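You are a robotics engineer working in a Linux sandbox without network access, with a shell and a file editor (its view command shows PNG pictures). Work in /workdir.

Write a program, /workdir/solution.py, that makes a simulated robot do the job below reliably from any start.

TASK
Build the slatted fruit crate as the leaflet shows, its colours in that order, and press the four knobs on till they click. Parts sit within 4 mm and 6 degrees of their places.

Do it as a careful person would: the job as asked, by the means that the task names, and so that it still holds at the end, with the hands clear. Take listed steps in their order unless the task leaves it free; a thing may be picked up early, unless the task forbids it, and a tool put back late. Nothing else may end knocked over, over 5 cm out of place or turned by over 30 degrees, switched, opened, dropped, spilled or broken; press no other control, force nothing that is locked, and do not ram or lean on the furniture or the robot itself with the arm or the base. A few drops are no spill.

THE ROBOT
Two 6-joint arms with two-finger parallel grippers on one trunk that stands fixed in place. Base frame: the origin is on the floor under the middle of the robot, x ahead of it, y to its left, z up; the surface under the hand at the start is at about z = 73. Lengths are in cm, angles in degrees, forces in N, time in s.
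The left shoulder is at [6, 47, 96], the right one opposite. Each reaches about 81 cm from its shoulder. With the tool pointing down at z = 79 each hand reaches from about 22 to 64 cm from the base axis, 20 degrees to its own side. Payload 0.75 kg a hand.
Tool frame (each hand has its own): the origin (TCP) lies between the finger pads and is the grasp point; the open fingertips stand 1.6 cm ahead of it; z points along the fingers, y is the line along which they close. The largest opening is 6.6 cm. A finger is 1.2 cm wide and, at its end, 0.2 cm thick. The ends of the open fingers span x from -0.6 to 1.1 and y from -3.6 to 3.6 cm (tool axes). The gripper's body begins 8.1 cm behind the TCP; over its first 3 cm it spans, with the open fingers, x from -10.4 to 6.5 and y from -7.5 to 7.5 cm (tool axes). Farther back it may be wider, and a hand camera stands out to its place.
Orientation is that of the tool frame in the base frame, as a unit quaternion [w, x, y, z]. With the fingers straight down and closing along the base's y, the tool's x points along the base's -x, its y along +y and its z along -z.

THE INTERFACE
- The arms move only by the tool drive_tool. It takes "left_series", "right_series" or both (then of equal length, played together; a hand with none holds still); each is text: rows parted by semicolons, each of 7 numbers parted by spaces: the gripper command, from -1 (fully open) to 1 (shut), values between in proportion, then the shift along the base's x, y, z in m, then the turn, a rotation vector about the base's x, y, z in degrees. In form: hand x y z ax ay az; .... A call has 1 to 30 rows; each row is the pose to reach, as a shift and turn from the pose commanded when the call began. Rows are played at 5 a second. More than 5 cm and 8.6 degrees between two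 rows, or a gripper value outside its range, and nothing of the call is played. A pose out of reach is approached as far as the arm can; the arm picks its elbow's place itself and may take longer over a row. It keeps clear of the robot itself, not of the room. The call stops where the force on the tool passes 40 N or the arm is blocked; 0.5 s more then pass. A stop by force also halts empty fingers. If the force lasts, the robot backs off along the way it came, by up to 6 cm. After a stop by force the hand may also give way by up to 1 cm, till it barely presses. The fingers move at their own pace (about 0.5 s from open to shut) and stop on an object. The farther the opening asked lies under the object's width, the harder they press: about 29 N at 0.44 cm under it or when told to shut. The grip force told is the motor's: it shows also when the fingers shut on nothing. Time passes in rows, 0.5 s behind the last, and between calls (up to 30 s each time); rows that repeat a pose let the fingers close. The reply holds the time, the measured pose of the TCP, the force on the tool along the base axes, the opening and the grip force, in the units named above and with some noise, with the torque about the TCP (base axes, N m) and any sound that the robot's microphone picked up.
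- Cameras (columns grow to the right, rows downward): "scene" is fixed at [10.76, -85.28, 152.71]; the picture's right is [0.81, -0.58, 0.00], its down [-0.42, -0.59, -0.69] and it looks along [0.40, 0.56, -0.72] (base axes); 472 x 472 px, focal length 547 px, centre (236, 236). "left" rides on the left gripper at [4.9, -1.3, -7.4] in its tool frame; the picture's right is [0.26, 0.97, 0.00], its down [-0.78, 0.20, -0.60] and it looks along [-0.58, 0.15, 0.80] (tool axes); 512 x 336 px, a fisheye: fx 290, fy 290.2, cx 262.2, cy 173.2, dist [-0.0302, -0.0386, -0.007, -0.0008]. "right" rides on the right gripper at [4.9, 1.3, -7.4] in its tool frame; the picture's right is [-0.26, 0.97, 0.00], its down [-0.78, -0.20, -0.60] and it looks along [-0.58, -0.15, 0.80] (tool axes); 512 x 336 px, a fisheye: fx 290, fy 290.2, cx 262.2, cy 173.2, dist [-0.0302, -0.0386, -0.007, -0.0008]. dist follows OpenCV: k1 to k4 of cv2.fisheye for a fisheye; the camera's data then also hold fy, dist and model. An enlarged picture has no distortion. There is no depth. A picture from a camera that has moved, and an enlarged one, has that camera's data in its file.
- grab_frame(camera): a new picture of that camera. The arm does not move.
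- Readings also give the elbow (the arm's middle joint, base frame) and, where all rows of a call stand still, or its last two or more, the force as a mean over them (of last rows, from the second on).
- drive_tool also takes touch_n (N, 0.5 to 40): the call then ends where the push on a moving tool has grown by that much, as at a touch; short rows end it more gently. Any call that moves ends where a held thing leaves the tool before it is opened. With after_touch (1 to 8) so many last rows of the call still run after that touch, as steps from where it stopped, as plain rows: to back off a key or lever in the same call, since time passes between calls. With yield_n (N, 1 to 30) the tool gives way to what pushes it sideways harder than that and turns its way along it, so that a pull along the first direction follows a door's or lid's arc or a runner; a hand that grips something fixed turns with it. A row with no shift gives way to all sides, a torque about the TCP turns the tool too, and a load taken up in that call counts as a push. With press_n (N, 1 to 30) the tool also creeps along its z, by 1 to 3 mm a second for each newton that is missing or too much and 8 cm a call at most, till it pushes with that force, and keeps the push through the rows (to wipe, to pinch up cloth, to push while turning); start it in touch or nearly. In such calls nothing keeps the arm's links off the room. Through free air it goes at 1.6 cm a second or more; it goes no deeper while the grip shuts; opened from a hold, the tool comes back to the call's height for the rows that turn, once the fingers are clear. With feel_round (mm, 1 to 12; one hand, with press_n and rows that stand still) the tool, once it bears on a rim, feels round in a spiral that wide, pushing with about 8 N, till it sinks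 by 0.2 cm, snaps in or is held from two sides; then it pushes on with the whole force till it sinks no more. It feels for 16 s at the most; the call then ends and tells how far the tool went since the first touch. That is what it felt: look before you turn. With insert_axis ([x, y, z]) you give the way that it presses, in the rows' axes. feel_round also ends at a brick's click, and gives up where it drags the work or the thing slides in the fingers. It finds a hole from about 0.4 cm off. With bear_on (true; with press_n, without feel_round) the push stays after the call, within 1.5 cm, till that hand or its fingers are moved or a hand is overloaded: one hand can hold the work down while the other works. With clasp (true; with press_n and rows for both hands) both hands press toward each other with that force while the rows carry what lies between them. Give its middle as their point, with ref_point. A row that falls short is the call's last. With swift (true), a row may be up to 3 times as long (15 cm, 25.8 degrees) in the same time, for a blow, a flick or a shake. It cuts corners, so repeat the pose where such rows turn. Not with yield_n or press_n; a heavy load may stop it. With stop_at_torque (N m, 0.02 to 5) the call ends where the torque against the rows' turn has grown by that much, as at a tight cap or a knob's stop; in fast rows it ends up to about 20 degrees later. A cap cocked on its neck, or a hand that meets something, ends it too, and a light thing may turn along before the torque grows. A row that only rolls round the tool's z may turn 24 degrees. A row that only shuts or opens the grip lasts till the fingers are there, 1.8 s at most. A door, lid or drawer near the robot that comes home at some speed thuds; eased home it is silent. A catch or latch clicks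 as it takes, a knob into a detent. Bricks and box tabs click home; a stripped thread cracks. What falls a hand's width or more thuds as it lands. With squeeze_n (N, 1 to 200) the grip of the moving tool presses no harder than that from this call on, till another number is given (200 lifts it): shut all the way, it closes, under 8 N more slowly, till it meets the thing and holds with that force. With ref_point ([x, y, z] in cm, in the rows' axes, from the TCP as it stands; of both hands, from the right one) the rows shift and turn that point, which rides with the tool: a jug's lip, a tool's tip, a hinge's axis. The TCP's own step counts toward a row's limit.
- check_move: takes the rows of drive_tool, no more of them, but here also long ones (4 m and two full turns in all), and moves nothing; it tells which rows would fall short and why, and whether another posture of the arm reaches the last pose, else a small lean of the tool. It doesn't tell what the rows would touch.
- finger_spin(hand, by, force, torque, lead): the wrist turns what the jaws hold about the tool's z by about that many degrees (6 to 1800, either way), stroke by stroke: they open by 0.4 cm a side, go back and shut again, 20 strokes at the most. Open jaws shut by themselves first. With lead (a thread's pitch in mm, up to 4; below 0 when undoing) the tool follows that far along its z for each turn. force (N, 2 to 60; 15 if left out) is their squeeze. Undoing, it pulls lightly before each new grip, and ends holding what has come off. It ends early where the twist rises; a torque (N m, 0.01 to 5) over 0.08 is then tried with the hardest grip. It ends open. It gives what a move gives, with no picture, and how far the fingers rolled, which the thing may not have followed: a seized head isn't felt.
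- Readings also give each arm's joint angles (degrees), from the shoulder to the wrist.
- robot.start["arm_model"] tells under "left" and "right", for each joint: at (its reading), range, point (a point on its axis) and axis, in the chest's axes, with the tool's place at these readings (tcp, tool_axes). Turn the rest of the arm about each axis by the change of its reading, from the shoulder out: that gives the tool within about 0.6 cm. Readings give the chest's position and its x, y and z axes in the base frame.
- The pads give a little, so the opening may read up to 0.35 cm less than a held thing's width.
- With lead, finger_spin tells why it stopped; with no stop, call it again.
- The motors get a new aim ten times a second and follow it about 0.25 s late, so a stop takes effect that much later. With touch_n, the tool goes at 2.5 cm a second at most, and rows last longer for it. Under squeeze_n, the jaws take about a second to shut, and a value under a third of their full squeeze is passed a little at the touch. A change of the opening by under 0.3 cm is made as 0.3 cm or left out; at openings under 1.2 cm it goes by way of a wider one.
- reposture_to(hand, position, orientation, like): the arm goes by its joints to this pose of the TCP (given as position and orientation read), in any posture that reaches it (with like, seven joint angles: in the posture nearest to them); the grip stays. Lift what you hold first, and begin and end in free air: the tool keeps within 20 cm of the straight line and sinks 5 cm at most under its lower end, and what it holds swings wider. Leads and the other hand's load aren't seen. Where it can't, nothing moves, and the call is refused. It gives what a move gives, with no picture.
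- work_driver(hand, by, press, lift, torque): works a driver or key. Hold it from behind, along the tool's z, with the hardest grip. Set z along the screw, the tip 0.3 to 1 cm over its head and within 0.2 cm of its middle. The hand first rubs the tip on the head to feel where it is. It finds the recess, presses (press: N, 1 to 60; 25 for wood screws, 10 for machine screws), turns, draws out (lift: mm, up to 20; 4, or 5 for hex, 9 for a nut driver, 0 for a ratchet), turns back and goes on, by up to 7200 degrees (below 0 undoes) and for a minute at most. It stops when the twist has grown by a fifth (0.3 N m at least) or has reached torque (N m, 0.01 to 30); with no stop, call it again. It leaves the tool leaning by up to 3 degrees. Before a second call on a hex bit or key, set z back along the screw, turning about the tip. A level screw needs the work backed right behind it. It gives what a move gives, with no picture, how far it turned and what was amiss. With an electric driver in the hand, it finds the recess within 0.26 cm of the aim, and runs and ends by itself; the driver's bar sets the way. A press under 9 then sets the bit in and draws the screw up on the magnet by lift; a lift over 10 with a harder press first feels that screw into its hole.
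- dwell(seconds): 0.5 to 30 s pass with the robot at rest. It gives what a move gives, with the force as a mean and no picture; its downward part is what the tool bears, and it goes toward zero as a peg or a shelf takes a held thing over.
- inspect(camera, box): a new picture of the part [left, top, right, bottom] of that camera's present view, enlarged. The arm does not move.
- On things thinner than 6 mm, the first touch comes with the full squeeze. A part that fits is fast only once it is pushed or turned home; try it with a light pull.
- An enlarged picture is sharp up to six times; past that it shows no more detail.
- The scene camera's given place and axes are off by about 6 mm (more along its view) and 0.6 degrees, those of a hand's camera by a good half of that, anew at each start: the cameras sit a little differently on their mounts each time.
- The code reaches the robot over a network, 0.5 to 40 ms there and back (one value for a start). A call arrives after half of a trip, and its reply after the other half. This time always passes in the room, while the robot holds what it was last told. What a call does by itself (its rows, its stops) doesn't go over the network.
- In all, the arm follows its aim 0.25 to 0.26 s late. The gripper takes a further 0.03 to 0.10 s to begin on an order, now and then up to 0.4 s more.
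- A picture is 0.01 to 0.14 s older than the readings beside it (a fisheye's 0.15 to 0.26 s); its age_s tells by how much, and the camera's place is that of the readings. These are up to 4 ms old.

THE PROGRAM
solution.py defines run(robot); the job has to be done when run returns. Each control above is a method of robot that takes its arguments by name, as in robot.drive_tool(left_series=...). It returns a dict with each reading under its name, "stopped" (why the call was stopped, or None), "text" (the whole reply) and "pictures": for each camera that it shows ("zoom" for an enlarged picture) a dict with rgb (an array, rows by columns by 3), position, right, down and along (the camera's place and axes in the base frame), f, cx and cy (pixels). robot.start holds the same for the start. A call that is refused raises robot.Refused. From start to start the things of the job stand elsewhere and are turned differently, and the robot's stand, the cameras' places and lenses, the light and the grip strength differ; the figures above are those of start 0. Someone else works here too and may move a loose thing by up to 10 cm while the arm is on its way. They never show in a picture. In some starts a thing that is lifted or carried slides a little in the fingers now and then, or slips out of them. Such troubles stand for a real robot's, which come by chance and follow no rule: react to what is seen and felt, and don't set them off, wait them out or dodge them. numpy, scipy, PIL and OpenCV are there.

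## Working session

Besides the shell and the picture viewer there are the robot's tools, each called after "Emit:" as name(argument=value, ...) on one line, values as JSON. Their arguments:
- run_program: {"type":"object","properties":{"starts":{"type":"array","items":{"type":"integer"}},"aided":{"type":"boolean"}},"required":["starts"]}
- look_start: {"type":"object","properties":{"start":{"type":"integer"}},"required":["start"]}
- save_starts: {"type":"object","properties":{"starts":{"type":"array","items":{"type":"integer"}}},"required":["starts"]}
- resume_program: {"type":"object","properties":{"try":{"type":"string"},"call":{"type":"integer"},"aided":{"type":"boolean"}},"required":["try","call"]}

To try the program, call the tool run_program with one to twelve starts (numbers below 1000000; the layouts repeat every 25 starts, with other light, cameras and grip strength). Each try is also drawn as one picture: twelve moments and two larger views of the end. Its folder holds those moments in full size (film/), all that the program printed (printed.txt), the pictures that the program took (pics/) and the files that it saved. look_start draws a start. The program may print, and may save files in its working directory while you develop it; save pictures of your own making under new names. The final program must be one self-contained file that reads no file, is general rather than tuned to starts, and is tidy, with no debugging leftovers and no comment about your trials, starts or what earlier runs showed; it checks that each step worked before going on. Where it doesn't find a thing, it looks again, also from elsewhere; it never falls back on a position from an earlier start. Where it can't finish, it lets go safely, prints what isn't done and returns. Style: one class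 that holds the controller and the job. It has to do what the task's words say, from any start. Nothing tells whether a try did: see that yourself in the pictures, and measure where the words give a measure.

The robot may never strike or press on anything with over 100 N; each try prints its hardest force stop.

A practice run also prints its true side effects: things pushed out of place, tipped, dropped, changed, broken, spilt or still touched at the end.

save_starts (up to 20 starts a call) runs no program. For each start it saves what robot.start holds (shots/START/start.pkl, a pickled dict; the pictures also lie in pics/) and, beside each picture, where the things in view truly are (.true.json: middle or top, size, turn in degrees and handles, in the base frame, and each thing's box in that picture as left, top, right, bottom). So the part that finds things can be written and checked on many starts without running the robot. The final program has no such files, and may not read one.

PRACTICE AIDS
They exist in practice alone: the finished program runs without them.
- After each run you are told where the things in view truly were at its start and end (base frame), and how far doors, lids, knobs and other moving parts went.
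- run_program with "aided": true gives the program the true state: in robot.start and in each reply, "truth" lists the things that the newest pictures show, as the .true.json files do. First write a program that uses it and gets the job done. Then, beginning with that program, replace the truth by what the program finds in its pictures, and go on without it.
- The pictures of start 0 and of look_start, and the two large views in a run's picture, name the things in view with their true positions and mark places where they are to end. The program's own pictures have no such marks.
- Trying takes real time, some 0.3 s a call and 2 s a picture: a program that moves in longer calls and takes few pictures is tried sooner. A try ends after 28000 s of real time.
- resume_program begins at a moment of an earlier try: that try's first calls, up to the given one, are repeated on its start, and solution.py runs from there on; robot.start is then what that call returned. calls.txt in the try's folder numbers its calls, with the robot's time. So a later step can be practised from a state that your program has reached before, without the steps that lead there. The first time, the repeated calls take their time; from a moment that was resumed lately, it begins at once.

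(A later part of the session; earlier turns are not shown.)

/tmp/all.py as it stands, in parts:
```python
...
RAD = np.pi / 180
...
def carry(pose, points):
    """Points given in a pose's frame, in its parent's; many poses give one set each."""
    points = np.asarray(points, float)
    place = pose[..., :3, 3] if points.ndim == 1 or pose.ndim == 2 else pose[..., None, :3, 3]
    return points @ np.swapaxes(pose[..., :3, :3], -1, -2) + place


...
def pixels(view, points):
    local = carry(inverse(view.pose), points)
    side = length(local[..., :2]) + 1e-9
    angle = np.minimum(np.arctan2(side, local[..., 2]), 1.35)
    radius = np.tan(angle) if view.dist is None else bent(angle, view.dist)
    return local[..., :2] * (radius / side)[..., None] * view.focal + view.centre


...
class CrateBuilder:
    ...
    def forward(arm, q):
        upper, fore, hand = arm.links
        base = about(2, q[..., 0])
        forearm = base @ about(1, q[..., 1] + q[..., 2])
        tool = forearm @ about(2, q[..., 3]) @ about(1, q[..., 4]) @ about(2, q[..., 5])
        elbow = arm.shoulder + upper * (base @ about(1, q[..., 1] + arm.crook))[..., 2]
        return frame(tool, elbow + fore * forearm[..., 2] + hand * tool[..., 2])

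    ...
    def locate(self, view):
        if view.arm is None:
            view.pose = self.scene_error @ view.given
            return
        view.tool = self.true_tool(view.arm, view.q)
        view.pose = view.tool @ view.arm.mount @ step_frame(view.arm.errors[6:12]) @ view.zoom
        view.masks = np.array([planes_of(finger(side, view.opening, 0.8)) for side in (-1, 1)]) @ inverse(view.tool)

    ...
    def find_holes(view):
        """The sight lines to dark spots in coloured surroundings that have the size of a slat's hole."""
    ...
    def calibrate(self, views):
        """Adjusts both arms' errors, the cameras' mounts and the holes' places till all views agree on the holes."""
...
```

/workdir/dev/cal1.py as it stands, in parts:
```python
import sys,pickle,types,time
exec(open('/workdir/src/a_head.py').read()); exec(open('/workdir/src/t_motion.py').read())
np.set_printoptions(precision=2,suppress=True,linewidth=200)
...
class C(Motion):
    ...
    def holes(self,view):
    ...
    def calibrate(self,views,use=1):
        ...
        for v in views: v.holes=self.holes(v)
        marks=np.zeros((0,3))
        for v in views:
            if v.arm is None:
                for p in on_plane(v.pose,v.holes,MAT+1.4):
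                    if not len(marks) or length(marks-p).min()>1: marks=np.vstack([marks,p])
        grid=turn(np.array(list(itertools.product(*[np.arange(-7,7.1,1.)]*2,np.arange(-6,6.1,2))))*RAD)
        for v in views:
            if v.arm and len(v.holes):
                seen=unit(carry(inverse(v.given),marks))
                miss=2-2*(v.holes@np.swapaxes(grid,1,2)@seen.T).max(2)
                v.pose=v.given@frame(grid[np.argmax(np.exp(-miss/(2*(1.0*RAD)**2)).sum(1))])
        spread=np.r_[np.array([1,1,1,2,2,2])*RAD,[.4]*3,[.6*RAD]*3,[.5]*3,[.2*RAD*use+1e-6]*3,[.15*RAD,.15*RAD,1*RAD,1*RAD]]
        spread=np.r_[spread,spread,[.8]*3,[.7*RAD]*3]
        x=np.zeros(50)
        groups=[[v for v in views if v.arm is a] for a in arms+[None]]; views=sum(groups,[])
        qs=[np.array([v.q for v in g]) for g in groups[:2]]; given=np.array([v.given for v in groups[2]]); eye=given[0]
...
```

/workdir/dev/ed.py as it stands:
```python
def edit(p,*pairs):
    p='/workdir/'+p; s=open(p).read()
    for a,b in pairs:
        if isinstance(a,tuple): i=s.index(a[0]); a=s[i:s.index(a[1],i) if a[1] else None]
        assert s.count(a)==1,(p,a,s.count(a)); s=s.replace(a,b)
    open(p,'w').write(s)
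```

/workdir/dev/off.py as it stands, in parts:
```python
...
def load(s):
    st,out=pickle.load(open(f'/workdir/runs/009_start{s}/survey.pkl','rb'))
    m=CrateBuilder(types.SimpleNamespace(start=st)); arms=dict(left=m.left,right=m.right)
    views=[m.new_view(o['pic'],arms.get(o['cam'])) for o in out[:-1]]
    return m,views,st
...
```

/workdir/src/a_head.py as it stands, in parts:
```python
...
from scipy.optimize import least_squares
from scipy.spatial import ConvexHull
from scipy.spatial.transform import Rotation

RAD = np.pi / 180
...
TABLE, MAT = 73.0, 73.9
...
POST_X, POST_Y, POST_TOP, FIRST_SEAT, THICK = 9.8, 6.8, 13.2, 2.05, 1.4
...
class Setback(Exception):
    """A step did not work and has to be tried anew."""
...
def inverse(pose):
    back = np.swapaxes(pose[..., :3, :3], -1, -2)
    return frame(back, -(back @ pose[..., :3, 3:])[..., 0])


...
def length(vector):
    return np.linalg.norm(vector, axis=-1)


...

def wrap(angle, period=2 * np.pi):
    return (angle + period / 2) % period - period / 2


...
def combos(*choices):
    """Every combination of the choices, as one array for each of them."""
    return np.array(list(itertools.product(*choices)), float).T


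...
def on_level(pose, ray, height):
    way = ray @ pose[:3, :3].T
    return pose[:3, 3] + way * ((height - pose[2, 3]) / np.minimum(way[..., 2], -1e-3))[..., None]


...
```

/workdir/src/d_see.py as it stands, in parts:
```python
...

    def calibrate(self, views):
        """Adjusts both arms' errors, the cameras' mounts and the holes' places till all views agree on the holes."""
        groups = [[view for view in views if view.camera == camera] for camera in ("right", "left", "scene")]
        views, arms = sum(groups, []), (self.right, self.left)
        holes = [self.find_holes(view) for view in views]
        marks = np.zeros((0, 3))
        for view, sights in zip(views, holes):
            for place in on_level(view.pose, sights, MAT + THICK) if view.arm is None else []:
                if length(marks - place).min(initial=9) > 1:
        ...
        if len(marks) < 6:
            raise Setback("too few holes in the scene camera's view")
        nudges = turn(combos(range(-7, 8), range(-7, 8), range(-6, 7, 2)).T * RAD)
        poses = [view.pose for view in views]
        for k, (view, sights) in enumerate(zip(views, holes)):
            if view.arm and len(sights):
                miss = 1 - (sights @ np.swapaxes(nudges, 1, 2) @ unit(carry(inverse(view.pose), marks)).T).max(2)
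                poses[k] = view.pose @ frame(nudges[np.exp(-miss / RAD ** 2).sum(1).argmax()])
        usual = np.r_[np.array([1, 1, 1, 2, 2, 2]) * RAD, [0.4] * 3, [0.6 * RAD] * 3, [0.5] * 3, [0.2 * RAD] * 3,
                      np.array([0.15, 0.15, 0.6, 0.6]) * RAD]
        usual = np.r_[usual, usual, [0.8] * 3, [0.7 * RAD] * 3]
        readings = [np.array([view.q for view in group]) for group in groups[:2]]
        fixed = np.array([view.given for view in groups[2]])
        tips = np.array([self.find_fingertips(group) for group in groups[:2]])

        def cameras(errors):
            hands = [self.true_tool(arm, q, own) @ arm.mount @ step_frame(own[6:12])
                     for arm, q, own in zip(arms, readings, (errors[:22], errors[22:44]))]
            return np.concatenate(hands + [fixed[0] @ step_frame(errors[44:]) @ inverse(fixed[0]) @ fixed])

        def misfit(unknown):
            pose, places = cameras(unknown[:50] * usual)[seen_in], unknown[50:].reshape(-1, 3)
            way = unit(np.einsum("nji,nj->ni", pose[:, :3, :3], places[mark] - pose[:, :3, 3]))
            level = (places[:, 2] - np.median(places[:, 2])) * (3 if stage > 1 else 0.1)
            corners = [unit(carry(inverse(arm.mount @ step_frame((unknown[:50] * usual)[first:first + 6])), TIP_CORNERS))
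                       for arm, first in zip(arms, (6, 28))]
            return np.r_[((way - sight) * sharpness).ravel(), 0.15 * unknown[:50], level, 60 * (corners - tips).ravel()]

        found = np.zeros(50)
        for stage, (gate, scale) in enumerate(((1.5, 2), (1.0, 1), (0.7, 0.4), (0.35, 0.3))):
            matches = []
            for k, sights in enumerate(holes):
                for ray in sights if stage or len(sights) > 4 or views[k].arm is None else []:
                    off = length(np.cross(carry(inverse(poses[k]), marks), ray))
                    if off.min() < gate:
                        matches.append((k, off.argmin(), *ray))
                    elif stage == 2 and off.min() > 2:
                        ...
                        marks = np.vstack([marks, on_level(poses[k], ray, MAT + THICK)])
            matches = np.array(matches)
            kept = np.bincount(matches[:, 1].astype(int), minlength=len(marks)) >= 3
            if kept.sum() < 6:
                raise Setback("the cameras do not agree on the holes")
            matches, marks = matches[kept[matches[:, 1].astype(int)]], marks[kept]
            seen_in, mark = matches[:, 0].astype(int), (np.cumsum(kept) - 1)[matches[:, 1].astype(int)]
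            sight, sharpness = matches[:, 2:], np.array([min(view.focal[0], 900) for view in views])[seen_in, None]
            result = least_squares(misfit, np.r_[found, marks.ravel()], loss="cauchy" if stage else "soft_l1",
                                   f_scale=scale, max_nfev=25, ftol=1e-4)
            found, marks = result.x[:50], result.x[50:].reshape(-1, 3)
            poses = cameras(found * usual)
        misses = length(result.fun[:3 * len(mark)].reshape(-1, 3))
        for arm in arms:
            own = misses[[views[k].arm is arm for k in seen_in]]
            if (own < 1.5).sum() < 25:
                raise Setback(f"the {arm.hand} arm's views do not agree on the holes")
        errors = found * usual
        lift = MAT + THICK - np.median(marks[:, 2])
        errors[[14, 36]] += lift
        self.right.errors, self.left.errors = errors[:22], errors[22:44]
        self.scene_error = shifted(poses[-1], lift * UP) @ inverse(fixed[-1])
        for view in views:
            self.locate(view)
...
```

View /workdir/runs/014_start9/film.png

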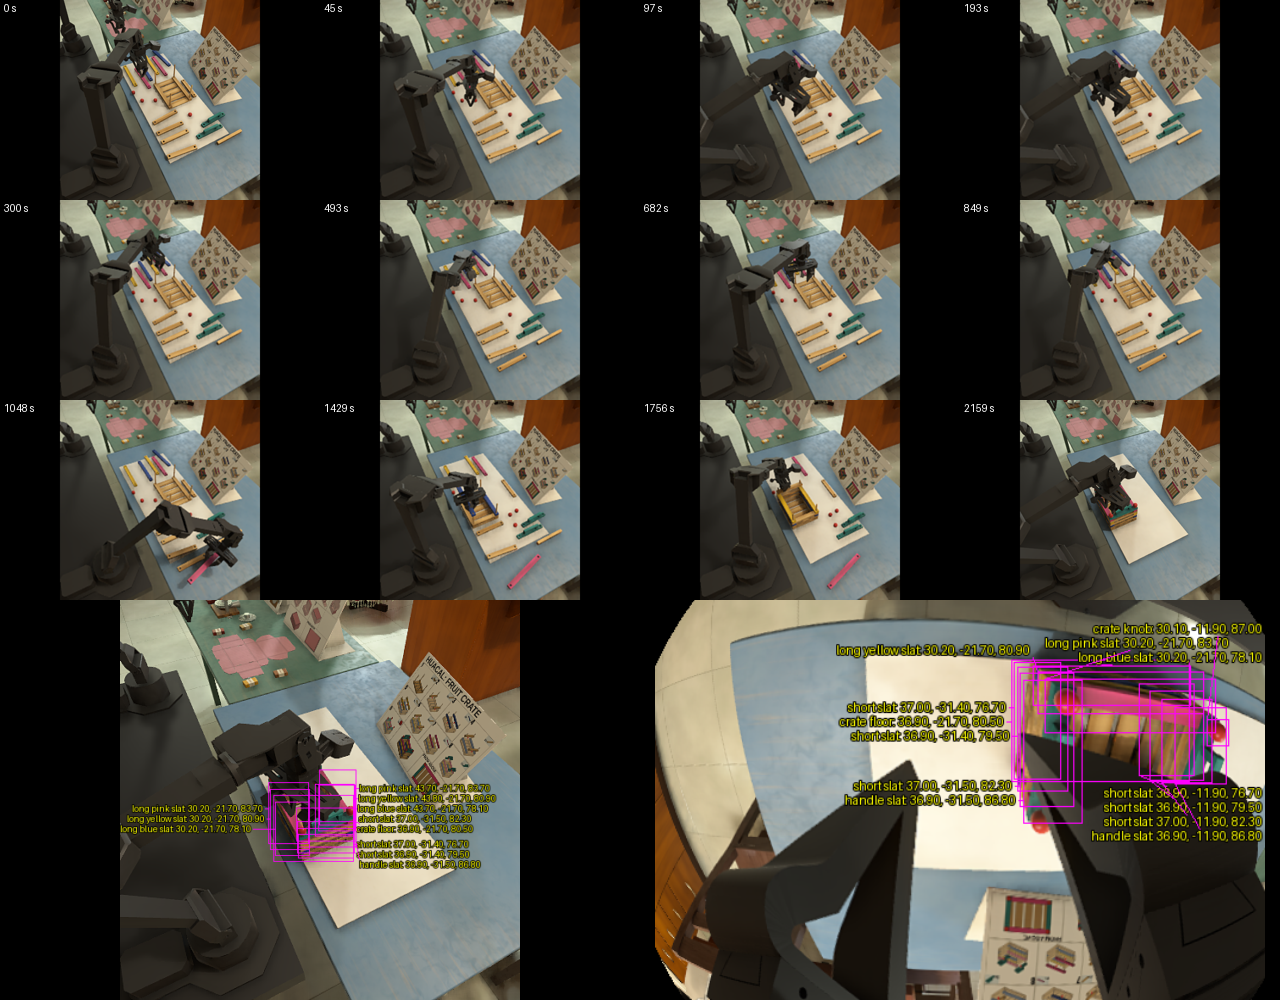

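```bash
cd /workdir; for s in 2 3 8 9; do echo == $s; grep -h "SETBACK\|stuck\|pressed\|engaged False\|'heard'" runs/014_start$s/log.txt | cut -c1-170 | uniq -c | head -50; done; ls runs/014_start9 | head -20
```

```text
== 2
      1    engaged False
      1 [716] SETBACK the right arm stopped in row 4 (right hand): the held thing left the tool; the commanded pose is now the measured one play<lead<travel<visit<thread<complete
      1 [781] SETBACK the right arm stopped in row 5 (right hand): the held thing left the tool; the commanded pose is now the measured one play<lead<travel<visit<thread<complete
      2    engaged False
      1    !reply {'heard': 'snap'}
      1    pressed 0.14 True
      1    !reply {'heard': 'snap'}
      1    pressed 0.27 True
      2    !reply {'heard': 'snap'}
      1    pressed 0.14 True
== 3
      1 [95] SETBACK the fingers missed the wood short part pick<move<place_crate<work<build<main<run<<module><_run_code<_run_modu
      2    !reply {'heard': 'snap'}
      1    pressed -0.02 True
      1    !reply {'heard': 'snap'}
      1    pressed 0.06 True
      1    !reply {'heard': 'snap'}
== 8
      1 [237] SETBACK the right arm stopped in row 24 (right hand): the held thing left the tool; the commanded pose is now the measured one play<lead<pull<place_crate<work<build
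      1 [324] SETBACK the right arm stopped in row 17 (right hand): the held thing left the tool; the commanded pose is now the measured one play<lead<pull<place_crate<work<build
      1    !reply {'heard': 'snap'}
      1    pressed 0.07 True
      1    !reply {'heard': 'snap'}
      1    pressed -0.17 True
      1    engaged False
      1    !reply {'heard': 'snap'}
      1    pressed -0.02 True
      1    !reply {'heard': 'snap'}
      1    pressed -0.17 True
== 9
      1 [86] SETBACK the left arm's views do not agree on the holes calibrate<survey<work<build<main<run<<module><_run_code<_run_module_as
      1 [167] SETBACK the left arm's views do not agree on the holes calibrate<survey<work<build<main<run<<module><_run_code<_run_module_as
      1 [248] SETBACK the left arm's views do not agree on the holes calibrate<survey<work<build<main<run<<module><_run_code<_run_module_as
      1 [403] SETBACK the pink long part is not where it should be confirm<pick<move<place_crate<work<build<main<run<<module><_run_code<_
      1 [538] SETBACK the pink long part is not where it should be confirm<pick<move<place_crate<work<build<main<run<<module><_run_code<_
      1 [673] SETBACK the pink long part is not where it should be confirm<pick<move<place_crate<work<build<main<run<<module><_run_code<_
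      1 [1082] SETBACK the right arm stopped in row 3 (right hand): the held thing left the tool; the commanded pose is now the measured one play<lead<lift<pick<complete<work<bui
      1 [1387] SETBACK the wood short part is not where it should be confirm<move<complete<work<build<main<run<<module><_run_code<_run_modu
      1    !reply {'heard': 'snap'}
      1    pressed -0.05 True
      1    !reply {'heard': 'snap'}
      1    pressed -0.05 True
      1    !reply {'heard': 'snap'}
      1    pressed 0.18 True
      1    !reply {'heard': 'snap'}
calls.txt
film
film.png
fits.pkl
last.pkl
log.txt
pics
printed.txt
solution.py
state0.pkl
state1082.pkl
state1145.pkl
state1186.pkl
state1263.pkl
state1363.pkl
state1387.pkl
state1452.pkl
state1550.pkl
state1649.pkl
state167.pkl
```

```bash
cd /workdir; ls runs/014_start9 | grep views | tr '\n' ' '; grep -v "lead z\|miss \|sink\|grip" runs/014_start9/log.txt | cut -c1-170 | sed -n 1,75p
```

```text
views1133.pkl views1436.pkl views167.pkl views248.pkl views329.pkl views486.pkl views621.pkl views756.pkl views86.pkl [0 t0] recover
[86] SETBACK the left arm's views do not agree on the holes calibrate<survey<work<build<main<run<<module><_run_code<_run_module_as
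[86 t97] recover
[167] SETBACK the left arm's views do not agree on the holes calibrate<survey<work<build<main<run<<module><_run_code<_run_module_as
[167 t193] recover
[248] SETBACK the left arm's views do not agree on the holes calibrate<survey<work<build<main<run<<module><_run_code<_run_module_as
[248 t288] recover
   fit#0 knob loose q 0.79 n 32 d [0.04 0.07 0.03 0.01 0.   0.  ]
   fit#1 knob loose q 0.80 n 32 d [ 0.02  0.03  0.02 -0.    0.01 -0.  ]
   fit#2 knob loose q 0.81 n 32 d [-0.01 -0.03  0.02 -0.01  0.   -0.  ]
   fit#3 knob loose q 0.85 n 32 d [ 0.02 -0.04  0.02  0.   -0.    0.  ]
   fit#4 knob loose q 0.81 n 32 d [-0.03  0.    0.04  0.    0.01  0.  ]
   fit#5 knob loose q 0.80 n 32 d [-0.   -0.01  0.01 -0.    0.01 -0.  ]
   fit#6 knob loose q 0.82 n 32 d [ 0.01 -0.01  0.02 -0.01  0.   -0.  ]
   fit#7 knob loose q 0.86 n 32 d [ 0.01 -0.    0.02  0.   -0.    0.  ]
[345 t427] study [ 39.79 -15.69  75.02] [0. 0. 1.] 0.91
   fit#8 knob loose q 0.83 n 32 d [ 0.02  0.05  0.04  0.01  0.01 -0.  ]
   fit#9 knob loose q 0.77 n 32 d [ 0.01  0.04  0.02 -0.    0.01 -0.  ]
   fit#10 knob loose q 0.80 n 32 d [-0.02 -0.04  0.03 -0.01  0.    0.  ]
   fit#11 knob loose q 0.80 n 32 d [ 0.05 -0.03  0.04  0.   -0.01  0.  ]
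   fit#12 knob loose q 0.84 n 32 d [-0.02  0.    0.03  0.01  0.01 -0.  ]
   fit#13 knob loose q 0.80 n 32 d [-0.01 -0.    0.02 -0.    0.01 -0.  ]
   fit#14 knob loose q 0.82 n 32 d [ 0.01 -0.02  0.03 -0.01  0.    0.  ]
   fit#15 knob loose q 0.83 n 32 d [ 0.03 -0.    0.04  0.   -0.01  0.  ]
[361 t443] study [ 32.45 -12.32  74.97] [0. 0. 1.] 0.91
   fit#16 knob loose q 0.91 n 24 d [ 0.05  0.04  0.   -0.    0.   -0.  ]
   fit#17 knob loose q 0.81 n 24 d [-0.    0.05  0.01 -0.    0.   -0.  ]
   fit#18 knob loose q 0.78 n 32 d [-0.01 -0.04  0.02 -0.01  0.   -0.  ]
   fit#19 knob loose q 0.78 n 32 d [ 0.05 -0.04  0.04  0.   -0.01  0.  ]
   fit#20 knob loose q 0.91 n 24 d [-0.  0.  0. -0.  0. -0.]
   fit#21 knob loose q 0.84 n 24 d [-0.   -0.    0.01 -0.    0.   -0.  ]
   fit#22 knob loose q 0.79 n 32 d [ 0.01 -0.01  0.02 -0.01  0.   -0.  ]
   fit#23 knob loose q 0.82 n 32 d [ 0.02 -0.    0.04  0.   -0.01  0.  ]
[377 t459] study [30.01 -3.81 74.94] [0. 0. 1.] 0.93
[377 t459] survey 18 mat [ 47.33 -14.67] crate [ 52.29 -14.13] minq 0.51 built 0
[377 t459] pick right short wood [ 39.73 -29.11  74.51] roll -0 z [ 0.  0. -1.] off 0.4 cost 3.3
   fit#24 short loose q 0.87 n 70 d [ 0.09 -0.01 -0.12 -0.29  0.07  0.07]
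   fit#25 short held q 0.90 n 58 d [-0.18 -0.02  0.07  0.43  0.26 -0.05]
[391 t477] put [ 40.6  -57.48  75.04] [ 0.   -0.01 -1.  ]
   fit#26 short loose q 0.90 n 70 d [ 0.06 -0.   -0.    0.45  0.08  0.26]
[400 t486] pick right long pink [40.23  5.64 74.98] roll 2 z [-0.02  0.41 -0.91] off -0.9 cost 5.5
   fit#27 long loose q 0.44 n 87 d [-0.64 -0.27 -0.35 -0.19  0.04  0.09]
[403] SETBACK the pink long part is not where it should be confirm<pick<move<place_crate<work<build<main<run<<module><_run_code<_
[403 t494] recover
   fit#28 knob loose q 0.79 n 32 d [0.01 0.05 0.04 0.   0.01 0.  ]
   fit#29 knob loose q 0.78 n 32 d [ 0.02  0.02  0.01 -0.    0.01 -0.  ]
   fit#30 knob loose q 0.81 n 32 d [-0.01 -0.04  0.01 -0.    0.   -0.  ]
   fit#31 knob loose q 0.79 n 32 d [ 0.   -0.02  0.02  0.   -0.    0.  ]
   fit#32 knob loose q 0.82 n 32 d [-0.03  0.    0.04  0.    0.01  0.  ]
   fit#33 knob loose q 0.80 n 32 d [-0.   -0.    0.01  0.    0.01 -0.  ]
   fit#34 knob loose q 0.83 n 32 d [ 0.   -0.    0.01 -0.    0.   -0.  ]
   fit#35 knob loose q 0.80 n 32 d [ 0.01  0.    0.01  0.   -0.    0.  ]
[502 t626] study [ 39.79 -15.68  75.01] [0. 0. 1.] 0.92
   fit#36 knob loose q 0.81 n 32 d [ 0.02  0.05  0.04  0.01  0.01 -0.  ]
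   fit#37 knob loose q 0.80 n 32 d [ 0.01  0.04  0.01 -0.    0.    0.  ]
   fit#38 knob loose q 0.79 n 32 d [-0.01 -0.03  0.03 -0.01  0.   -0.  ]
   fit#39 knob loose q 0.80 n 32 d [ 0.05 -0.02  0.04  0.   -0.01  0.  ]
   fit#40 knob loose q 0.84 n 32 d [-0.02  0.01  0.04  0.01  0.01 -0.  ]
   fit#41 knob loose q 0.80 n 32 d [-0.   -0.    0.01 -0.    0.    0.  ]
   fit#42 knob loose q 0.82 n 32 d [ 0.01 -0.02  0.03 -0.01  0.   -0.  ]
   fit#43 knob loose q 0.83 n 32 d [ 0.03 -0.    0.04  0.   -0.01  0.  ]
[518 t642] study [ 32.47 -12.31  74.98] [0. 0. 1.] 0.92
   fit#44 knob loose q 0.91 n 24 d [ 0.04  0.03  0.   -0.    0.    0.  ]
   fit#45 knob loose q 0.81 n 24 d [ 0.01  0.05  0.01 -0.    0.   -0.  ]
   fit#46 knob loose q 0.79 n 32 d [-0.02 -0.04  0.02 -0.01  0.   -0.  ]
   fit#47 knob loose q 0.79 n 32 d [ 0.06 -0.05  0.05  0.   -0.01  0.  ]
   fit#48 knob loose q 0.91 n 24 d [-0.  0.  0. -0.  0.  0.]
   fit#49 knob loose q 0.82 n 24 d [-0.   -0.    0.01 -0.    0.   -0.  ]
   fit#50 knob loose q 0.80 n 32 d [ 0.01 -0.01  0.02 -0.01  0.   -0.  ]
   fit#51 knob loose q 0.83 n 32 d [ 0.04 -0.01  0.05  0.   -0.01  0.  ]
[534 t657] study [30.02 -3.8  74.97] [0. 0. 1.] 0.93
[534 t657] survey 18 mat [ 47.33 -14.67] crate [ 52.31 -14.12] minq 0.50 built 0
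[534 t657] pick right long pink [40.24  5.65 74.97] roll 2 z [-0.02  0.41 -0.91] off -0.9 cost 5.5
   fit#52 long loose q 0.44 n 95 d [-0.63 -0.25 -0.23  1.84  0.05  0.03]
[538] SETBACK the pink long part is not where it should be confirm<pick<move<place_crate<work<build<main<run<<module><_run_code<_
```

```bash
cd /workdir; cat > dev/cal5.py <<'EOF'
# calibration diagnostics: cal5.py views.pkl ...
exec(open('/workdir/dev/off.py').read())
def loadv(f):
    d,views=pickle.load(open(f,'rb')); m=CrateBuilder.__new__(CrateBuilder); m.__dict__=d
    m.left.errors=np.zeros(22); m.right.errors=np.zeros(22); m.scene_error=np.eye(4)
    for v in views: m.locate(v)
    return m,views
def grab(m,views):
    L={}
    def tr(fr,ev,arg):
        if fr.f_code.co_name!='calibrate': return None
        def loc(fr,ev,arg):
            if ev=='return': L.update(fr.f_locals)
            return loc
        return loc
    sys.settrace(tr)
    try: m.calibrate(views); ok='ok'
    except Setback as e: ok=str(e)
    sys.settrace(None); return ok,L
if __name__=='__main__':
  for f in sys.argv[1:]:
    m,views=loadv(f); ok,L=grab(m,views); print(f,ok,'marks',len(L['marks']),'y>0:',(L['marks'][:,1]>0).sum())
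    for cam in ('right','left','scene'):
        print('  ',cam,' '.join('%d/%d/%d'%((L['misses'][L['seen_in']==k]<1.5).sum(),(L['seen_in']==k).sum(),len(L['holes'][k])) for k,v in enumerate(L['views']) if v.camera==cam))
    e=L['found']*L['usual']; print('   R',e[:6]/RAD,'L',e[22:28]/RAD, e[28:31], e[34:37])
EOF
OMP_NUM_THREADS=1 timeout 300 python dev/cal5.py runs/014_start9/views{86,167,248,329}.pkl runs/014_start{2,3,8}/views86.pkl runs/013_start9/views86.pkl 2>&1 | cut -c1-200
```

```text
runs/014_start9/views86.pkl the left arm's views do not agree on the holes marks 18 y>0: 3
   right 10/10/13 2/2/10 5/5/11 3/4/7 6/6/8 5/5/6 7/7/11 6/6/7 7/7/7 8/8/11 11/11/13 2/2/4 6/6/9 7/7/7
   left 0/0/8 0/0/8 0/0/11 2/2/8 1/1/5 1/1/6 2/2/11 1/1/10 0/0/3
   scene 0/0/0 0/0/0 0/0/0 1/1/1 4/4/6 2/2/2 0/0/0 3/3/4 2/2/2
   R [-0.6   0.42 -0.71 -2.19  0.68  1.43] L [12.19 -8.97  4.75 -1.36  8.6   7.84] [-0.   -0.01  0.38] [-0.21 -6.44  0.09]
runs/014_start9/views167.pkl the left arm's views do not agree on the holes marks 15 y>0: 3
   right 9/9/10 3/4/10 4/5/7 2/2/5 5/5/9 4/4/8 7/7/10 6/6/6 7/7/7 7/7/13 9/9/12 1/1/3 7/7/9 5/5/5
   left 1/1/9 1/1/10 2/2/10 1/1/8 1/1/5 0/0/6 1/1/9 2/2/12 0/0/3
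   scene 0/0/0 0/0/0 0/0/0 1/1/1 4/5/6 2/2/2 0/0/0 2/2/4 2/2/2
   R [ 0.22  0.44 -0.47 -2.14  0.34  1.45] L [ 4.23  5.63  4.49 -3.39 11.13  5.12] [-0.46 -1.45  0.31] [ 8.31 -4.87 -0.15]
runs/014_start9/views248.pkl the left arm's views do not agree on the holes marks 13 y>0: 1
   right 9/9/13 2/2/10 3/3/8 2/2/4 4/4/6 5/5/8 7/7/10 6/6/7 7/7/8 6/6/12 9/9/11 1/1/3 8/8/9 7/7/8
   left 1/1/8 1/1/11 1/1/12 1/1/8 1/1/5 0/0/6 1/1/8 1/1/14 0/0/3
   scene 0/0/0 0/0/0 0/0/0 1/1/1 4/4/5 2/2/2 0/0/0 2/2/4 2/2/2
   R [-7.28  0.26 -0.6  -2.19  0.58  1.4 ] L [ 4.41  0.54 -0.83  3.54 -3.34  5.43] [-1.61  0.09 -2.74] [-0.14 -0.57  0.19]
runs/014_start9/views329.pkl ok marks 17 y>0: 6
   right 10/10/12 3/3/10 3/3/13 1/1/4 4/4/6 5/5/9 7/7/8 6/6/7 7/7/7 7/7/12 9/9/11 1/1/2 6/6/7 6/6/6
   left 5/5/10 3/4/10 6/6/12 3/3/7 4/4/5 4/4/6 6/6/9 3/3/14 1/1/3
   scene 0/0/0 0/0/0 0/0/0 3/3/3 4/4/5 2/2/2 0/0/0 2/2/4 2/2/2
   R [ 0.33  0.42 -0.61 -2.2   0.46  1.39] L [ 0.74  0.06 -0.01 -3.69 -0.32 -1.35] [ 0.06 -0.04  0.58] [ 0.2  -0.16 -0.07]
runs/014_start2/views86.pkl ok marks 28 y>0: 12
   right 14/14/14 7/7/8 8/8/10 5/5/9 8/8/10 9/9/10 7/7/8 2/2/3 8/8/8 7/7/7 10/10/10 4/4/4 11/11/11 10/10/10
   left 9/9/10 7/7/8 10/10/11 9/9/12 6/6/6 2/2/2 8/8/10 8/8/9 6/6/6
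   scene 0/0/0 1/1/1 0/0/0 0/0/0 12/13/16 4/4/4 0/0/0 4/4/5 1/1/1
   R [-0.08  0.21  0.26 -0.33  0.04  0.75] L [-0.49  0.1  -0.33  0.79 -1.45 -2.69] [-0.16  0.03 -0.4 ] [-0.17  0.09 -0.08]
runs/014_start3/views86.pkl ok marks 25 y>0: 12
   right 5/5/8 6/6/8 5/5/8 3/3/6 8/8/11 4/4/5 6/6/9 4/4/6 7/7/8 7/7/9 6/6/8 1/1/4 8/8/10 7/7/9
   left 9/9/9 9/9/10 6/6/9 7/7/7 6/6/6 3/3/3 6/6/9 7/7/9 2/2/2
   scene 0/0/0 3/3/3 0/0/0 1/1/1 5/5/9 4/4/4 0/0/0 2/2/2 1/1/1
   R [-0.27  0.4  -0.6   0.32  2.93  1.49] L [-0.81 -0.41 -0.43  1.86 -0.2   3.72] [ 0.33 -0.04  0.53] [-0.35 -0.05 -0.06]
runs/014_start8/views86.pkl ok marks 28 y>0: 12
   right 14/14/14 9/9/10 13/13/15 11/11/12 9/9/9 14/14/16 9/9/12 8/8/11 7/7/10 10/10/11 7/7/8 10/10/11 9/9/10 7/7/7
   left 10/10/11 10/10/12 10/10/15 4/4/4 4/4/6 7/7/7 8/8/8 7/7/11 3/3/3
   scene 0/0/0 0/0/0 0/0/0 5/5/5 7/7/8 3/3/3 0/0/0 2/2/2 5/5/5
   R [-0.17  0.02 -0.33  0.87 -0.73  1.53] L [ 0.58 -0.8  -0.15 -1.61  1.16 -1.58] [-0.07 -0.26  0.2 ] [0.18 0.16 0.01]
runs/013_start9/views86.pkl ok marks 17 y>0: 7
   right 8/8/11 1/1/13 2/2/8 1/1/6 2/2/8 6/6/9 6/6/10 4/4/6 6/6/7 6/7/11 9/9/13 1/1/7 6/6/8 6/6/6
   left 5/5/8 4/4/9 7/7/10 4/4/8 5/5/5 4/4/6 8/8/11 2/2/11 3/3/3
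   scene 0/0/0 0/0/0 0/0/0 2/2/3 4/4/8 2/2/2 0/0/0 2/2/5 2/2/2
   R [ 0.29  0.26 -0.58 -2.19  0.53  1.33] L [ 0.53 -1.06  0.36 -3.65 -0.43 -1.68] [ 0.1  -0.13  0.67] [ 0.14  0.05 -0.14]
```

```bash
cd /workdir; cat > /tmp/v.py <<'EOF'
__name__='x'; exec(open('/workdir/dev/cal5.py').read())
m,views=loadv('runs/014_start9/views86.pkl')
sc=[v for v in views if v.camera=='scene']; print(sc[0].rgb.shape,sc[0].focal)
ims=[]
for v in (sc[3],sc[4],views[1],views[15]):
    im=v.rgb.copy(); h=m.find_holes(v)
    if len(h):
        for p in pixels(v,carry(v.pose,h*30)): cv2.circle(im,tuple(np.int32(p)),12,(0,255,0),1)
    ims.append(cv2.resize(im,(640,int(640*im.shape[0]/im.shape[1]))))
cv2.imwrite('/tmp/m.png',np.vstack([np.hstack(ims[:2]),np.hstack(ims[2:])])[...,::-1])
EOF
OMP_NUM_THREADS=1 timeout 100 python /tmp/v.py
```

```text
(472, 472, 3) [1259.4 1259.4]
```

View /tmp/m.png

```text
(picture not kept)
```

```bash
cd /workdir; cp -r src /tmp/src_014; cat > /tmp/e.py <<'EOF'
exec(open('/workdir/dev/ed.py').read())
edit('src/d_see.py',
(('    def calibrate(self, views):','        usual = np.r_[np.array([1, 1, 1'),
'''    def guess_errors(self, arm, views):
        """The offsets of the wrist's joints, roughly, at which an arm's views agree best on where the holes are."""
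        offsets = combos([0], [0], [0], *3 * [np.arange(-7.5, 7.6, 1.5) * RAD]).T
        places = [on_level(self.forward(arm, view.q + offsets) @ arm.mount, view.holes, MAT + THICK) for view in views]
        agreement = [np.exp(-pdist(own, "sqeuclidean") / 2).sum() for own in np.concatenate(places, 1)]
        return np.r_[offsets[np.argmax(agreement)], np.zeros(16)]

    @staticmethod
    def gather(views, poses, marks, gate):
        """Sorts the sight lines to holes by the marks that they pass, adding marks as needed and dropping those
        that few views show. Returns the marks and, for each line kept, its view, its mark and its direction."""
        lines = []
        for number, (view, pose) in enumerate(zip(views, poses)):
            for ray in view.holes:
                off = length(np.cross(carry(inverse(pose), marks), ray))
                if off.min(initial=np.inf) > gate:
                    marks, off = np.vstack([marks, on_level(pose, ray, MAT + THICK)]), np.r_[off, 0]
                lines.append((number, off.argmin(), *ray))
        lines = np.reshape(lines, (-1, 5))
        kept = np.bincount(lines[:, 1].astype(int), minlength=len(marks)) >= 3
        if kept.sum() < 8:
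            raise Setback("the cameras do not agree on the holes")
        lines = lines[kept[lines[:, 1].astype(int)]]
        return marks[kept], lines[:, 0].astype(int), (np.cumsum(kept) - 1)[lines[:, 1].astype(int)], lines[:, 2:]

    def calibrate(self, views):
        """Adjusts both arms' errors, the cameras' mounts and the holes' places till all views agree on the holes."""
        groups = [[view for view in views if view.camera == camera] for camera in ("right", "left", "scene")]
        views, arms = sum(groups, []), (self.right, self.left)
        for view in views:
            view.holes = self.find_holes(view)
'''),
(('        found = np.zeros(50)','            result = least_squares'),
'''        found = np.r_[self.guess_errors(arms[0], groups[0]), self.guess_errors(arms[1], groups[1]), np.zeros(6)] / usual
        poses, marks = cameras(found * usual), np.zeros((0, 3))
        for stage, (gate, scale) in enumerate(((1.8, 2), (1.6, 1), (0.7, 0.4), (0.35, 0.3))):
            marks, seen_in, mark, sight = self.gather(views, poses, marks if stage > 1 else marks[:0], gate)
            sharpness = np.array([min(view.focal[0], 900) for view in views])[seen_in, None]
'''))
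edit('src/a_head.py',
('from scipy.spatial import ConvexHull\n','from scipy.spatial import ConvexHull\nfrom scipy.spatial.distance import pdist\n'),
('''    way = ray @ pose[:3, :3].T
    return pose[:3, 3] + way * ((height - pose[2, 3]) / np.minimum(way[..., 2], -1e-3))[..., None]''',
'''    eye = carry(pose, 0 * ray)
    way = carry(pose, ray) - eye
    return eye + way * (height - eye[..., 2:]) / np.minimum(way[..., 2:], -1e-3)'''))
edit('dev/cal5.py',("len(L['holes'][k])","len(v.holes)"))
EOF
python /tmp/e.py; ls runs/*/views8?.pkl | tr '\n' ' '; ls shots | tr '\n' ' '; time OMP_NUM_THREADS=1 timeout 400 python dev/cal5.py runs/014_start9/views{86,167,248,329}.pkl runs/014_start{2,3,8}/views86.pkl 2>&1 | cut -c1-200
```

```text
runs/011_start2/views82.pkl runs/011_start9/views82.pkl runs/012_start2/views82.pkl runs/012_start5/views82.pkl runs/012_start9/views82.pkl runs/013_start2/views86.pkl runs/013_start3/views86.pkl runs/013_start8/views86.pkl runs/013_start9/views86.pkl runs/014_start2/views86.pkl runs/014_start3/views86.pkl runs/014_start8/views86.pkl runs/014_start9/views86.pkl 0 1 10 11 2 3 4 5 6 7 8 9 runs/014_start9/views86.pkl ok marks 27 y>0: 9
   right 10/10/13 2/2/10 4/4/11 3/3/7 4/4/8 5/5/6 7/7/11 7/7/7 7/7/7 8/8/11 11/11/13 2/2/4 6/6/9 7/7/7
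   left 8/8/8 8/8/8 10/10/11 7/7/8 5/5/5 6/6/6 10/10/11 9/9/10 3/3/3
   scene 0/0/0 0/0/0 0/0/0 0/0/1 4/4/6 2/2/2 0/0/0 3/3/4 2/2/2
   R [-1.48  0.41 -0.72 -2.2   0.67  1.42] L [ 1.94 -0.35  0.13 -3.68 -0.28 -1.36] [0.04 0.03 0.52] [-0.36 -3.85  0.07]
runs/014_start9/views167.pkl ok marks 24 y>0: 11
   right 9/9/10 5/6/10 5/6/7 2/2/5 8/8/9 4/4/8 7/7/10 6/6/6 7/7/7 7/7/13 9/9/12 1/1/3 7/7/9 5/5/5
   left 9/9/9 9/9/10 8/8/10 7/7/8 5/5/5 6/6/6 9/9/9 7/7/12 3/3/3
   scene 0/0/0 0/0/0 0/0/0 1/1/1 4/5/6 2/2/2 0/0/0 2/2/4 2/2/2
   R [ 0.34  0.36 -0.42 -2.14  0.35  1.47] L [ 0.83 -0.64  0.21 -3.62 -0.35 -1.39] [0.03 0.   0.54] [ 0.21 -0.04  0.01]
runs/014_start9/views248.pkl ok marks 26 y>0: 11
   right 9/10/13 5/5/10 6/6/8 3/3/4 6/6/6 5/5/8 8/8/10 7/7/7 7/7/8 7/7/12 9/9/11 2/2/3 9/9/9 7/7/8
   left 8/8/8 8/8/11 11/11/12 7/7/8 5/5/5 6/6/6 8/8/8 8/8/14 3/3/3
   scene 0/0/0 0/0/0 0/0/0 1/1/1 4/4/5 2/2/2 0/0/0 2/2/4 2/2/2
   R [ 0.37  0.24 -0.57 -2.19  0.55  1.44] L [ 0.76 -0.27  0.18 -3.7  -0.36 -1.53] [ 0.06 -0.15  0.64] [0.21 0.08 0.13]
runs/014_start9/views329.pkl ok marks 23 y>0: 10
   right 10/10/12 3/3/10 2/2/13 2/2/4 3/3/6 5/5/9 7/7/8 7/7/7 7/7/7 8/8/12 9/9/11 1/1/2 6/6/7 6/6/6
   left 9/9/10 9/9/10 9/9/12 6/6/7 5/5/5 5/5/6 9/9/9 8/8/14 3/3/3
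   scene 0/0/0 0/0/0 0/0/0 0/0/3 4/4/5 2/2/2 0/0/0 2/2/4 2/2/2
   R [ 0.74  0.39 -0.6  -2.21  0.47  1.38] L [ 0.77  0.06 -0.1  -3.67 -0.33 -1.47] [ 0.05 -0.02  0.53] [ 0.42 -1.63  0.06]
runs/014_start2/views86.pkl ok marks 29 y>0: 12
   right 13/14/14 7/7/8 8/8/10 6/6/9 8/8/10 9/9/10 7/7/8 2/2/3 8/8/8 7/7/7 10/10/10 4/4/4 11/11/11 10/10/10
   left 9/9/10 7/7/8 10/10/11 10/10/12 6/6/6 2/2/2 9/9/10 8/8/9 6/6/6
   scene 0/0/0 1/1/1 0/0/0 0/0/0 12/13/16 4/4/4 0/0/0 4/4/5 1/1/1
   R [-0.07  0.2   0.26 -0.33  0.05  0.76] L [-0.52  0.04 -0.3   0.79 -1.41 -2.69] [-0.14  0.03 -0.39] [-0.17  0.07 -0.07]
runs/014_start3/views86.pkl ok marks 26 y>0: 12
   right 5/5/8 6/6/8 5/6/8 4/4/6 9/9/11 4/4/5 6/6/9 4/4/6 7/7/8 7/7/9 6/6/8 1/1/4 8/8/10 7/7/9
   left 9/9/9 9/9/10 6/6/9 7/7/7 6/6/6 3/3/3 6/6/9 7/7/9 2/2/2
   scene 0/0/0 3/3/3 0/0/0 1/1/1 5/5/9 4/4/4 0/0/0 2/2/2 1/1/1
   R [-0.27  0.38 -0.59  0.32  2.93  1.46] L [-0.81 -0.41 -0.43  1.86 -0.2   3.72] [ 0.33 -0.04  0.53] [-0.35 -0.05 -0.06]
runs/014_start8/views86.pkl ok marks 30 y>0: 14
   right 14/14/14 9/9/10 13/13/15 11/11/12 8/8/9 14/14/16 9/9/12 8/8/11 7/7/10 10/10/11 7/7/8 10/10/11 9/9/10 7/7/7
   left 9/9/11 9/9/12 10/10/15 4/4/4 4/4/6 7/7/7 8/8/8 7/7/11 3/3/3
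   scene 0/0/0 0/0/0 0/0/0 2/2/5 6/6/8 3/3/3 0/0/0 2/2/2 5/5/5
   R [-0.93  0.05 -0.35  0.87 -0.74  1.58] L [-0.09 -0.79 -0.16 -1.62  1.2  -1.41] [-0.09 -0.24  0.2 ] [-3.79  0.29 -0.12]
real	0m42.073s
user	0m41.187s
sys	0m0.538s
```

```bash
cd /workdir; cat > /tmp/e.py <<'EOF'
exec(open('/workdir/dev/ed.py').read())
edit('src/d_see.py',
('''    def gather(views, poses, marks, gate):
        """Sorts the sight lines to holes by the marks that they pass, adding marks as needed and dropping those
        that few views show. Returns the marks and, for each line kept, its view, its mark and its direction."""
        lines = []
        for number, (view, pose) in enumerate(zip(views, poses)):
            for ray in view.holes:
                off = length(np.cross(carry(inverse(pose), marks), ray))
''','''    def gather(views, poses, marks, gate, apart):
        """Sorts the sight lines to holes by the marks that they pass, adding marks as needed and dropping those
        that few views show. Returns the marks and, for each line kept, its view, its mark and its direction."""
        lines, foreign = [], 0
        for number, (view, pose) in enumerate(zip(views, poses)):
            if apart and view.camera != views[number - 1].camera:
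                foreign = len(marks)
            for ray in view.holes:
                off = length(np.cross(carry(inverse(pose), marks), ray))
                off[:foreign] = np.inf
'''),
('''            level = (places[:, 2] - np.median(places[:, 2])) * (3 if stage > 1 else 0.1)
''','''            level = (places[:, 2:] - np.median(places[:, 2])) * 3
'''),
('''            return np.r_[((way - sight) * sharpness).ravel(), 0.15 * unknown[:50], level, 60 * (corners - tips).ravel()]
''','''            return np.r_[tamed((way - sight) * sharpness, scale), 0.5 * scale * unknown[:50], tamed(level, 0.3),
                         tamed(60 * (corners - tips), scale)]
'''),
('((1.8, 2), (1.6, 1), (0.7, 0.4), (0.35, 0.3))','((1.8, 3), (1.7, 1.5), (0.8, 0.5), (0.35, 0.3))'),
('marks[:0], gate)','marks[:0], gate, stage == 0)'),
('''np.r_[found, marks.ravel()], loss="cauchy" if stage else "soft_l1",
                                   f_scale=scale, max_nfev=25, ftol=1e-4)''','''np.r_[found, marks.ravel()], max_nfev=25, ftol=1e-4)'''),
('(own < 1.5).sum() < 25','(own < 0.5).sum() < 20'))
edit('src/a_head.py',('def wrap(angle,','''def tamed(misfits, scale):
    """Vectors of misfit in one row, shortened so that their squares grow only slowly beyond the scale."""
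    size = (length(misfits)[..., None] / scale) ** 2 + 1e-9
    return (misfits * np.sqrt(np.log1p(size) / size)).ravel()


def wrap(angle,'''))
EOF
python /tmp/e.py; cat > dev/cal6.py <<'EOF'
# calibration against truth on all stored tours: cal6.py [half]
__name__='x'; exec(open('/workdir/dev/cal5.py').read())
import re
items=[f for f in sorted(glob.glob('/workdir/runs/*/views8?.pkl'))]+['/workdir/runs/014_start9/views%d.pkl'%k for k in (167,248,329)]+[str(s) for s in (0,2,3,5,6,8,9,11)]
if len(sys.argv)>1: items=items[int(sys.argv[1])::2]
for f in items:
    if f.isdigit(): m,views,_=load(f); s=f
    else: m,views=loadv(f); s=re.search(r'start(\d+)',f)[1]
    try: truth=pickle.load(open(f'/workdir/shots/{s}/start.pkl','rb'))['truth']
    except Exception: truth=None
    t0=time.time(); ok,L=grab(m,views); e=L['found']*L['usual']
    cams=np.array([v.camera for v in L['views']])[L['seen_in']]; good=L['misses']<.5
    S={c:set(L['mark'][good&(cams==c)]) for c in ('right','left','scene')}
    H=np.array([np.array(t['centre'][:2])+k*(9.8 if 'long' in t['name'] else 6.8)*np.array([np.cos(t['yaw']*RAD),np.sin(t['yaw']*RAD)]) for t in truth if 'slat' in t['name'] and not t['tilt'] for k in (-1,1)])
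    out=''
    for c in ('right','left'):
        P=L['marks'][sorted(S[c])]; D=P[:,None,:2]-H; d=D[np.arange(len(P)),length(D).argmin(1)]; k=length(d)<1.5
        out+=' %s n%2d %s sd %.2f'%(c[0],(good&(cams==c)).sum(),np.median(d[k],0),np.sqrt(d[k].var(0).sum()))
    print(f[-26:].ljust(26),ok[:8],'link',len(S['right']&S['left']),'scene',len(S['scene']),out,'base %.1f %.1f'%(length(e[12:15]),length(e[34:37])),'t%.0f'%(time.time()-t0),flush=True)
EOF
export OMP_NUM_THREADS=1; timeout 500 python dev/cal6.py 0 > /tmp/p1.txt 2>&1 & timeout 500 python dev/cal6.py 1 > /tmp/p2.txt 2>&1; wait; cat /tmp/p1.txt /tmp/p2.txt | sort | cut -c1-200 | head -40
```

```text
                  ~~~~~^^^
                  ~~~~~^^^
    else: m,views=loadv(f); s=re.search(r'start(\d+)',f)[1]
    else: m,views=loadv(f); s=re.search(r'start(\d+)',f)[1]
  File "/workdir/dev/cal6.py", line 8, in <module>
  File "/workdir/dev/cal6.py", line 8, in <module>
  File "<string>", line 4, in loadv
  File "<string>", line 4, in loadv
Traceback (most recent call last):
Traceback (most recent call last):
ValueError: too many values to unpack (expected 2)
ValueError: too many values to unpack (expected 2)
```

```bash
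cd /workdir; sed -i "s#runs/\*/views8?.pkl#runs/*/views86.pkl#" dev/cal6.py; export OMP_NUM_THREADS=1; timeout 500 python dev/cal6.py 0 > /tmp/p1.txt 2>&1 & timeout 500 python dev/cal6.py 1 > /tmp/p2.txt 2>&1; wait; cat /tmp/p1.txt /tmp/p2.txt | cut -c1-200 | head -40
```

```text
Traceback (most recent call last):
  File "/workdir/dev/cal6.py", line 14, in <module>
    H=np.array([np.array(t['centre'][:2])+k*(9.8 if 'long' in t['name'] else 6.8)*np.array([np.cos(t['yaw']*RAD),np.sin(t['yaw']*RAD)]) for t in truth if 'slat' in t['name'] and not t['tilt'] for k in
                                                                                                                                                 ^^^^^
TypeError: 'NoneType' object is not iterable
Traceback (most recent call last):
  File "/workdir/dev/cal6.py", line 14, in <module>
    H=np.array([np.array(t['centre'][:2])+k*(9.8 if 'long' in t['name'] else 6.8)*np.array([np.cos(t['yaw']*RAD),np.sin(t['yaw']*RAD)]) for t in truth if 'slat' in t['name'] and not t['tilt'] for k in
                                                                                                                                                 ^^^^^
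TypeError: 'NoneType' object is not iterable
```

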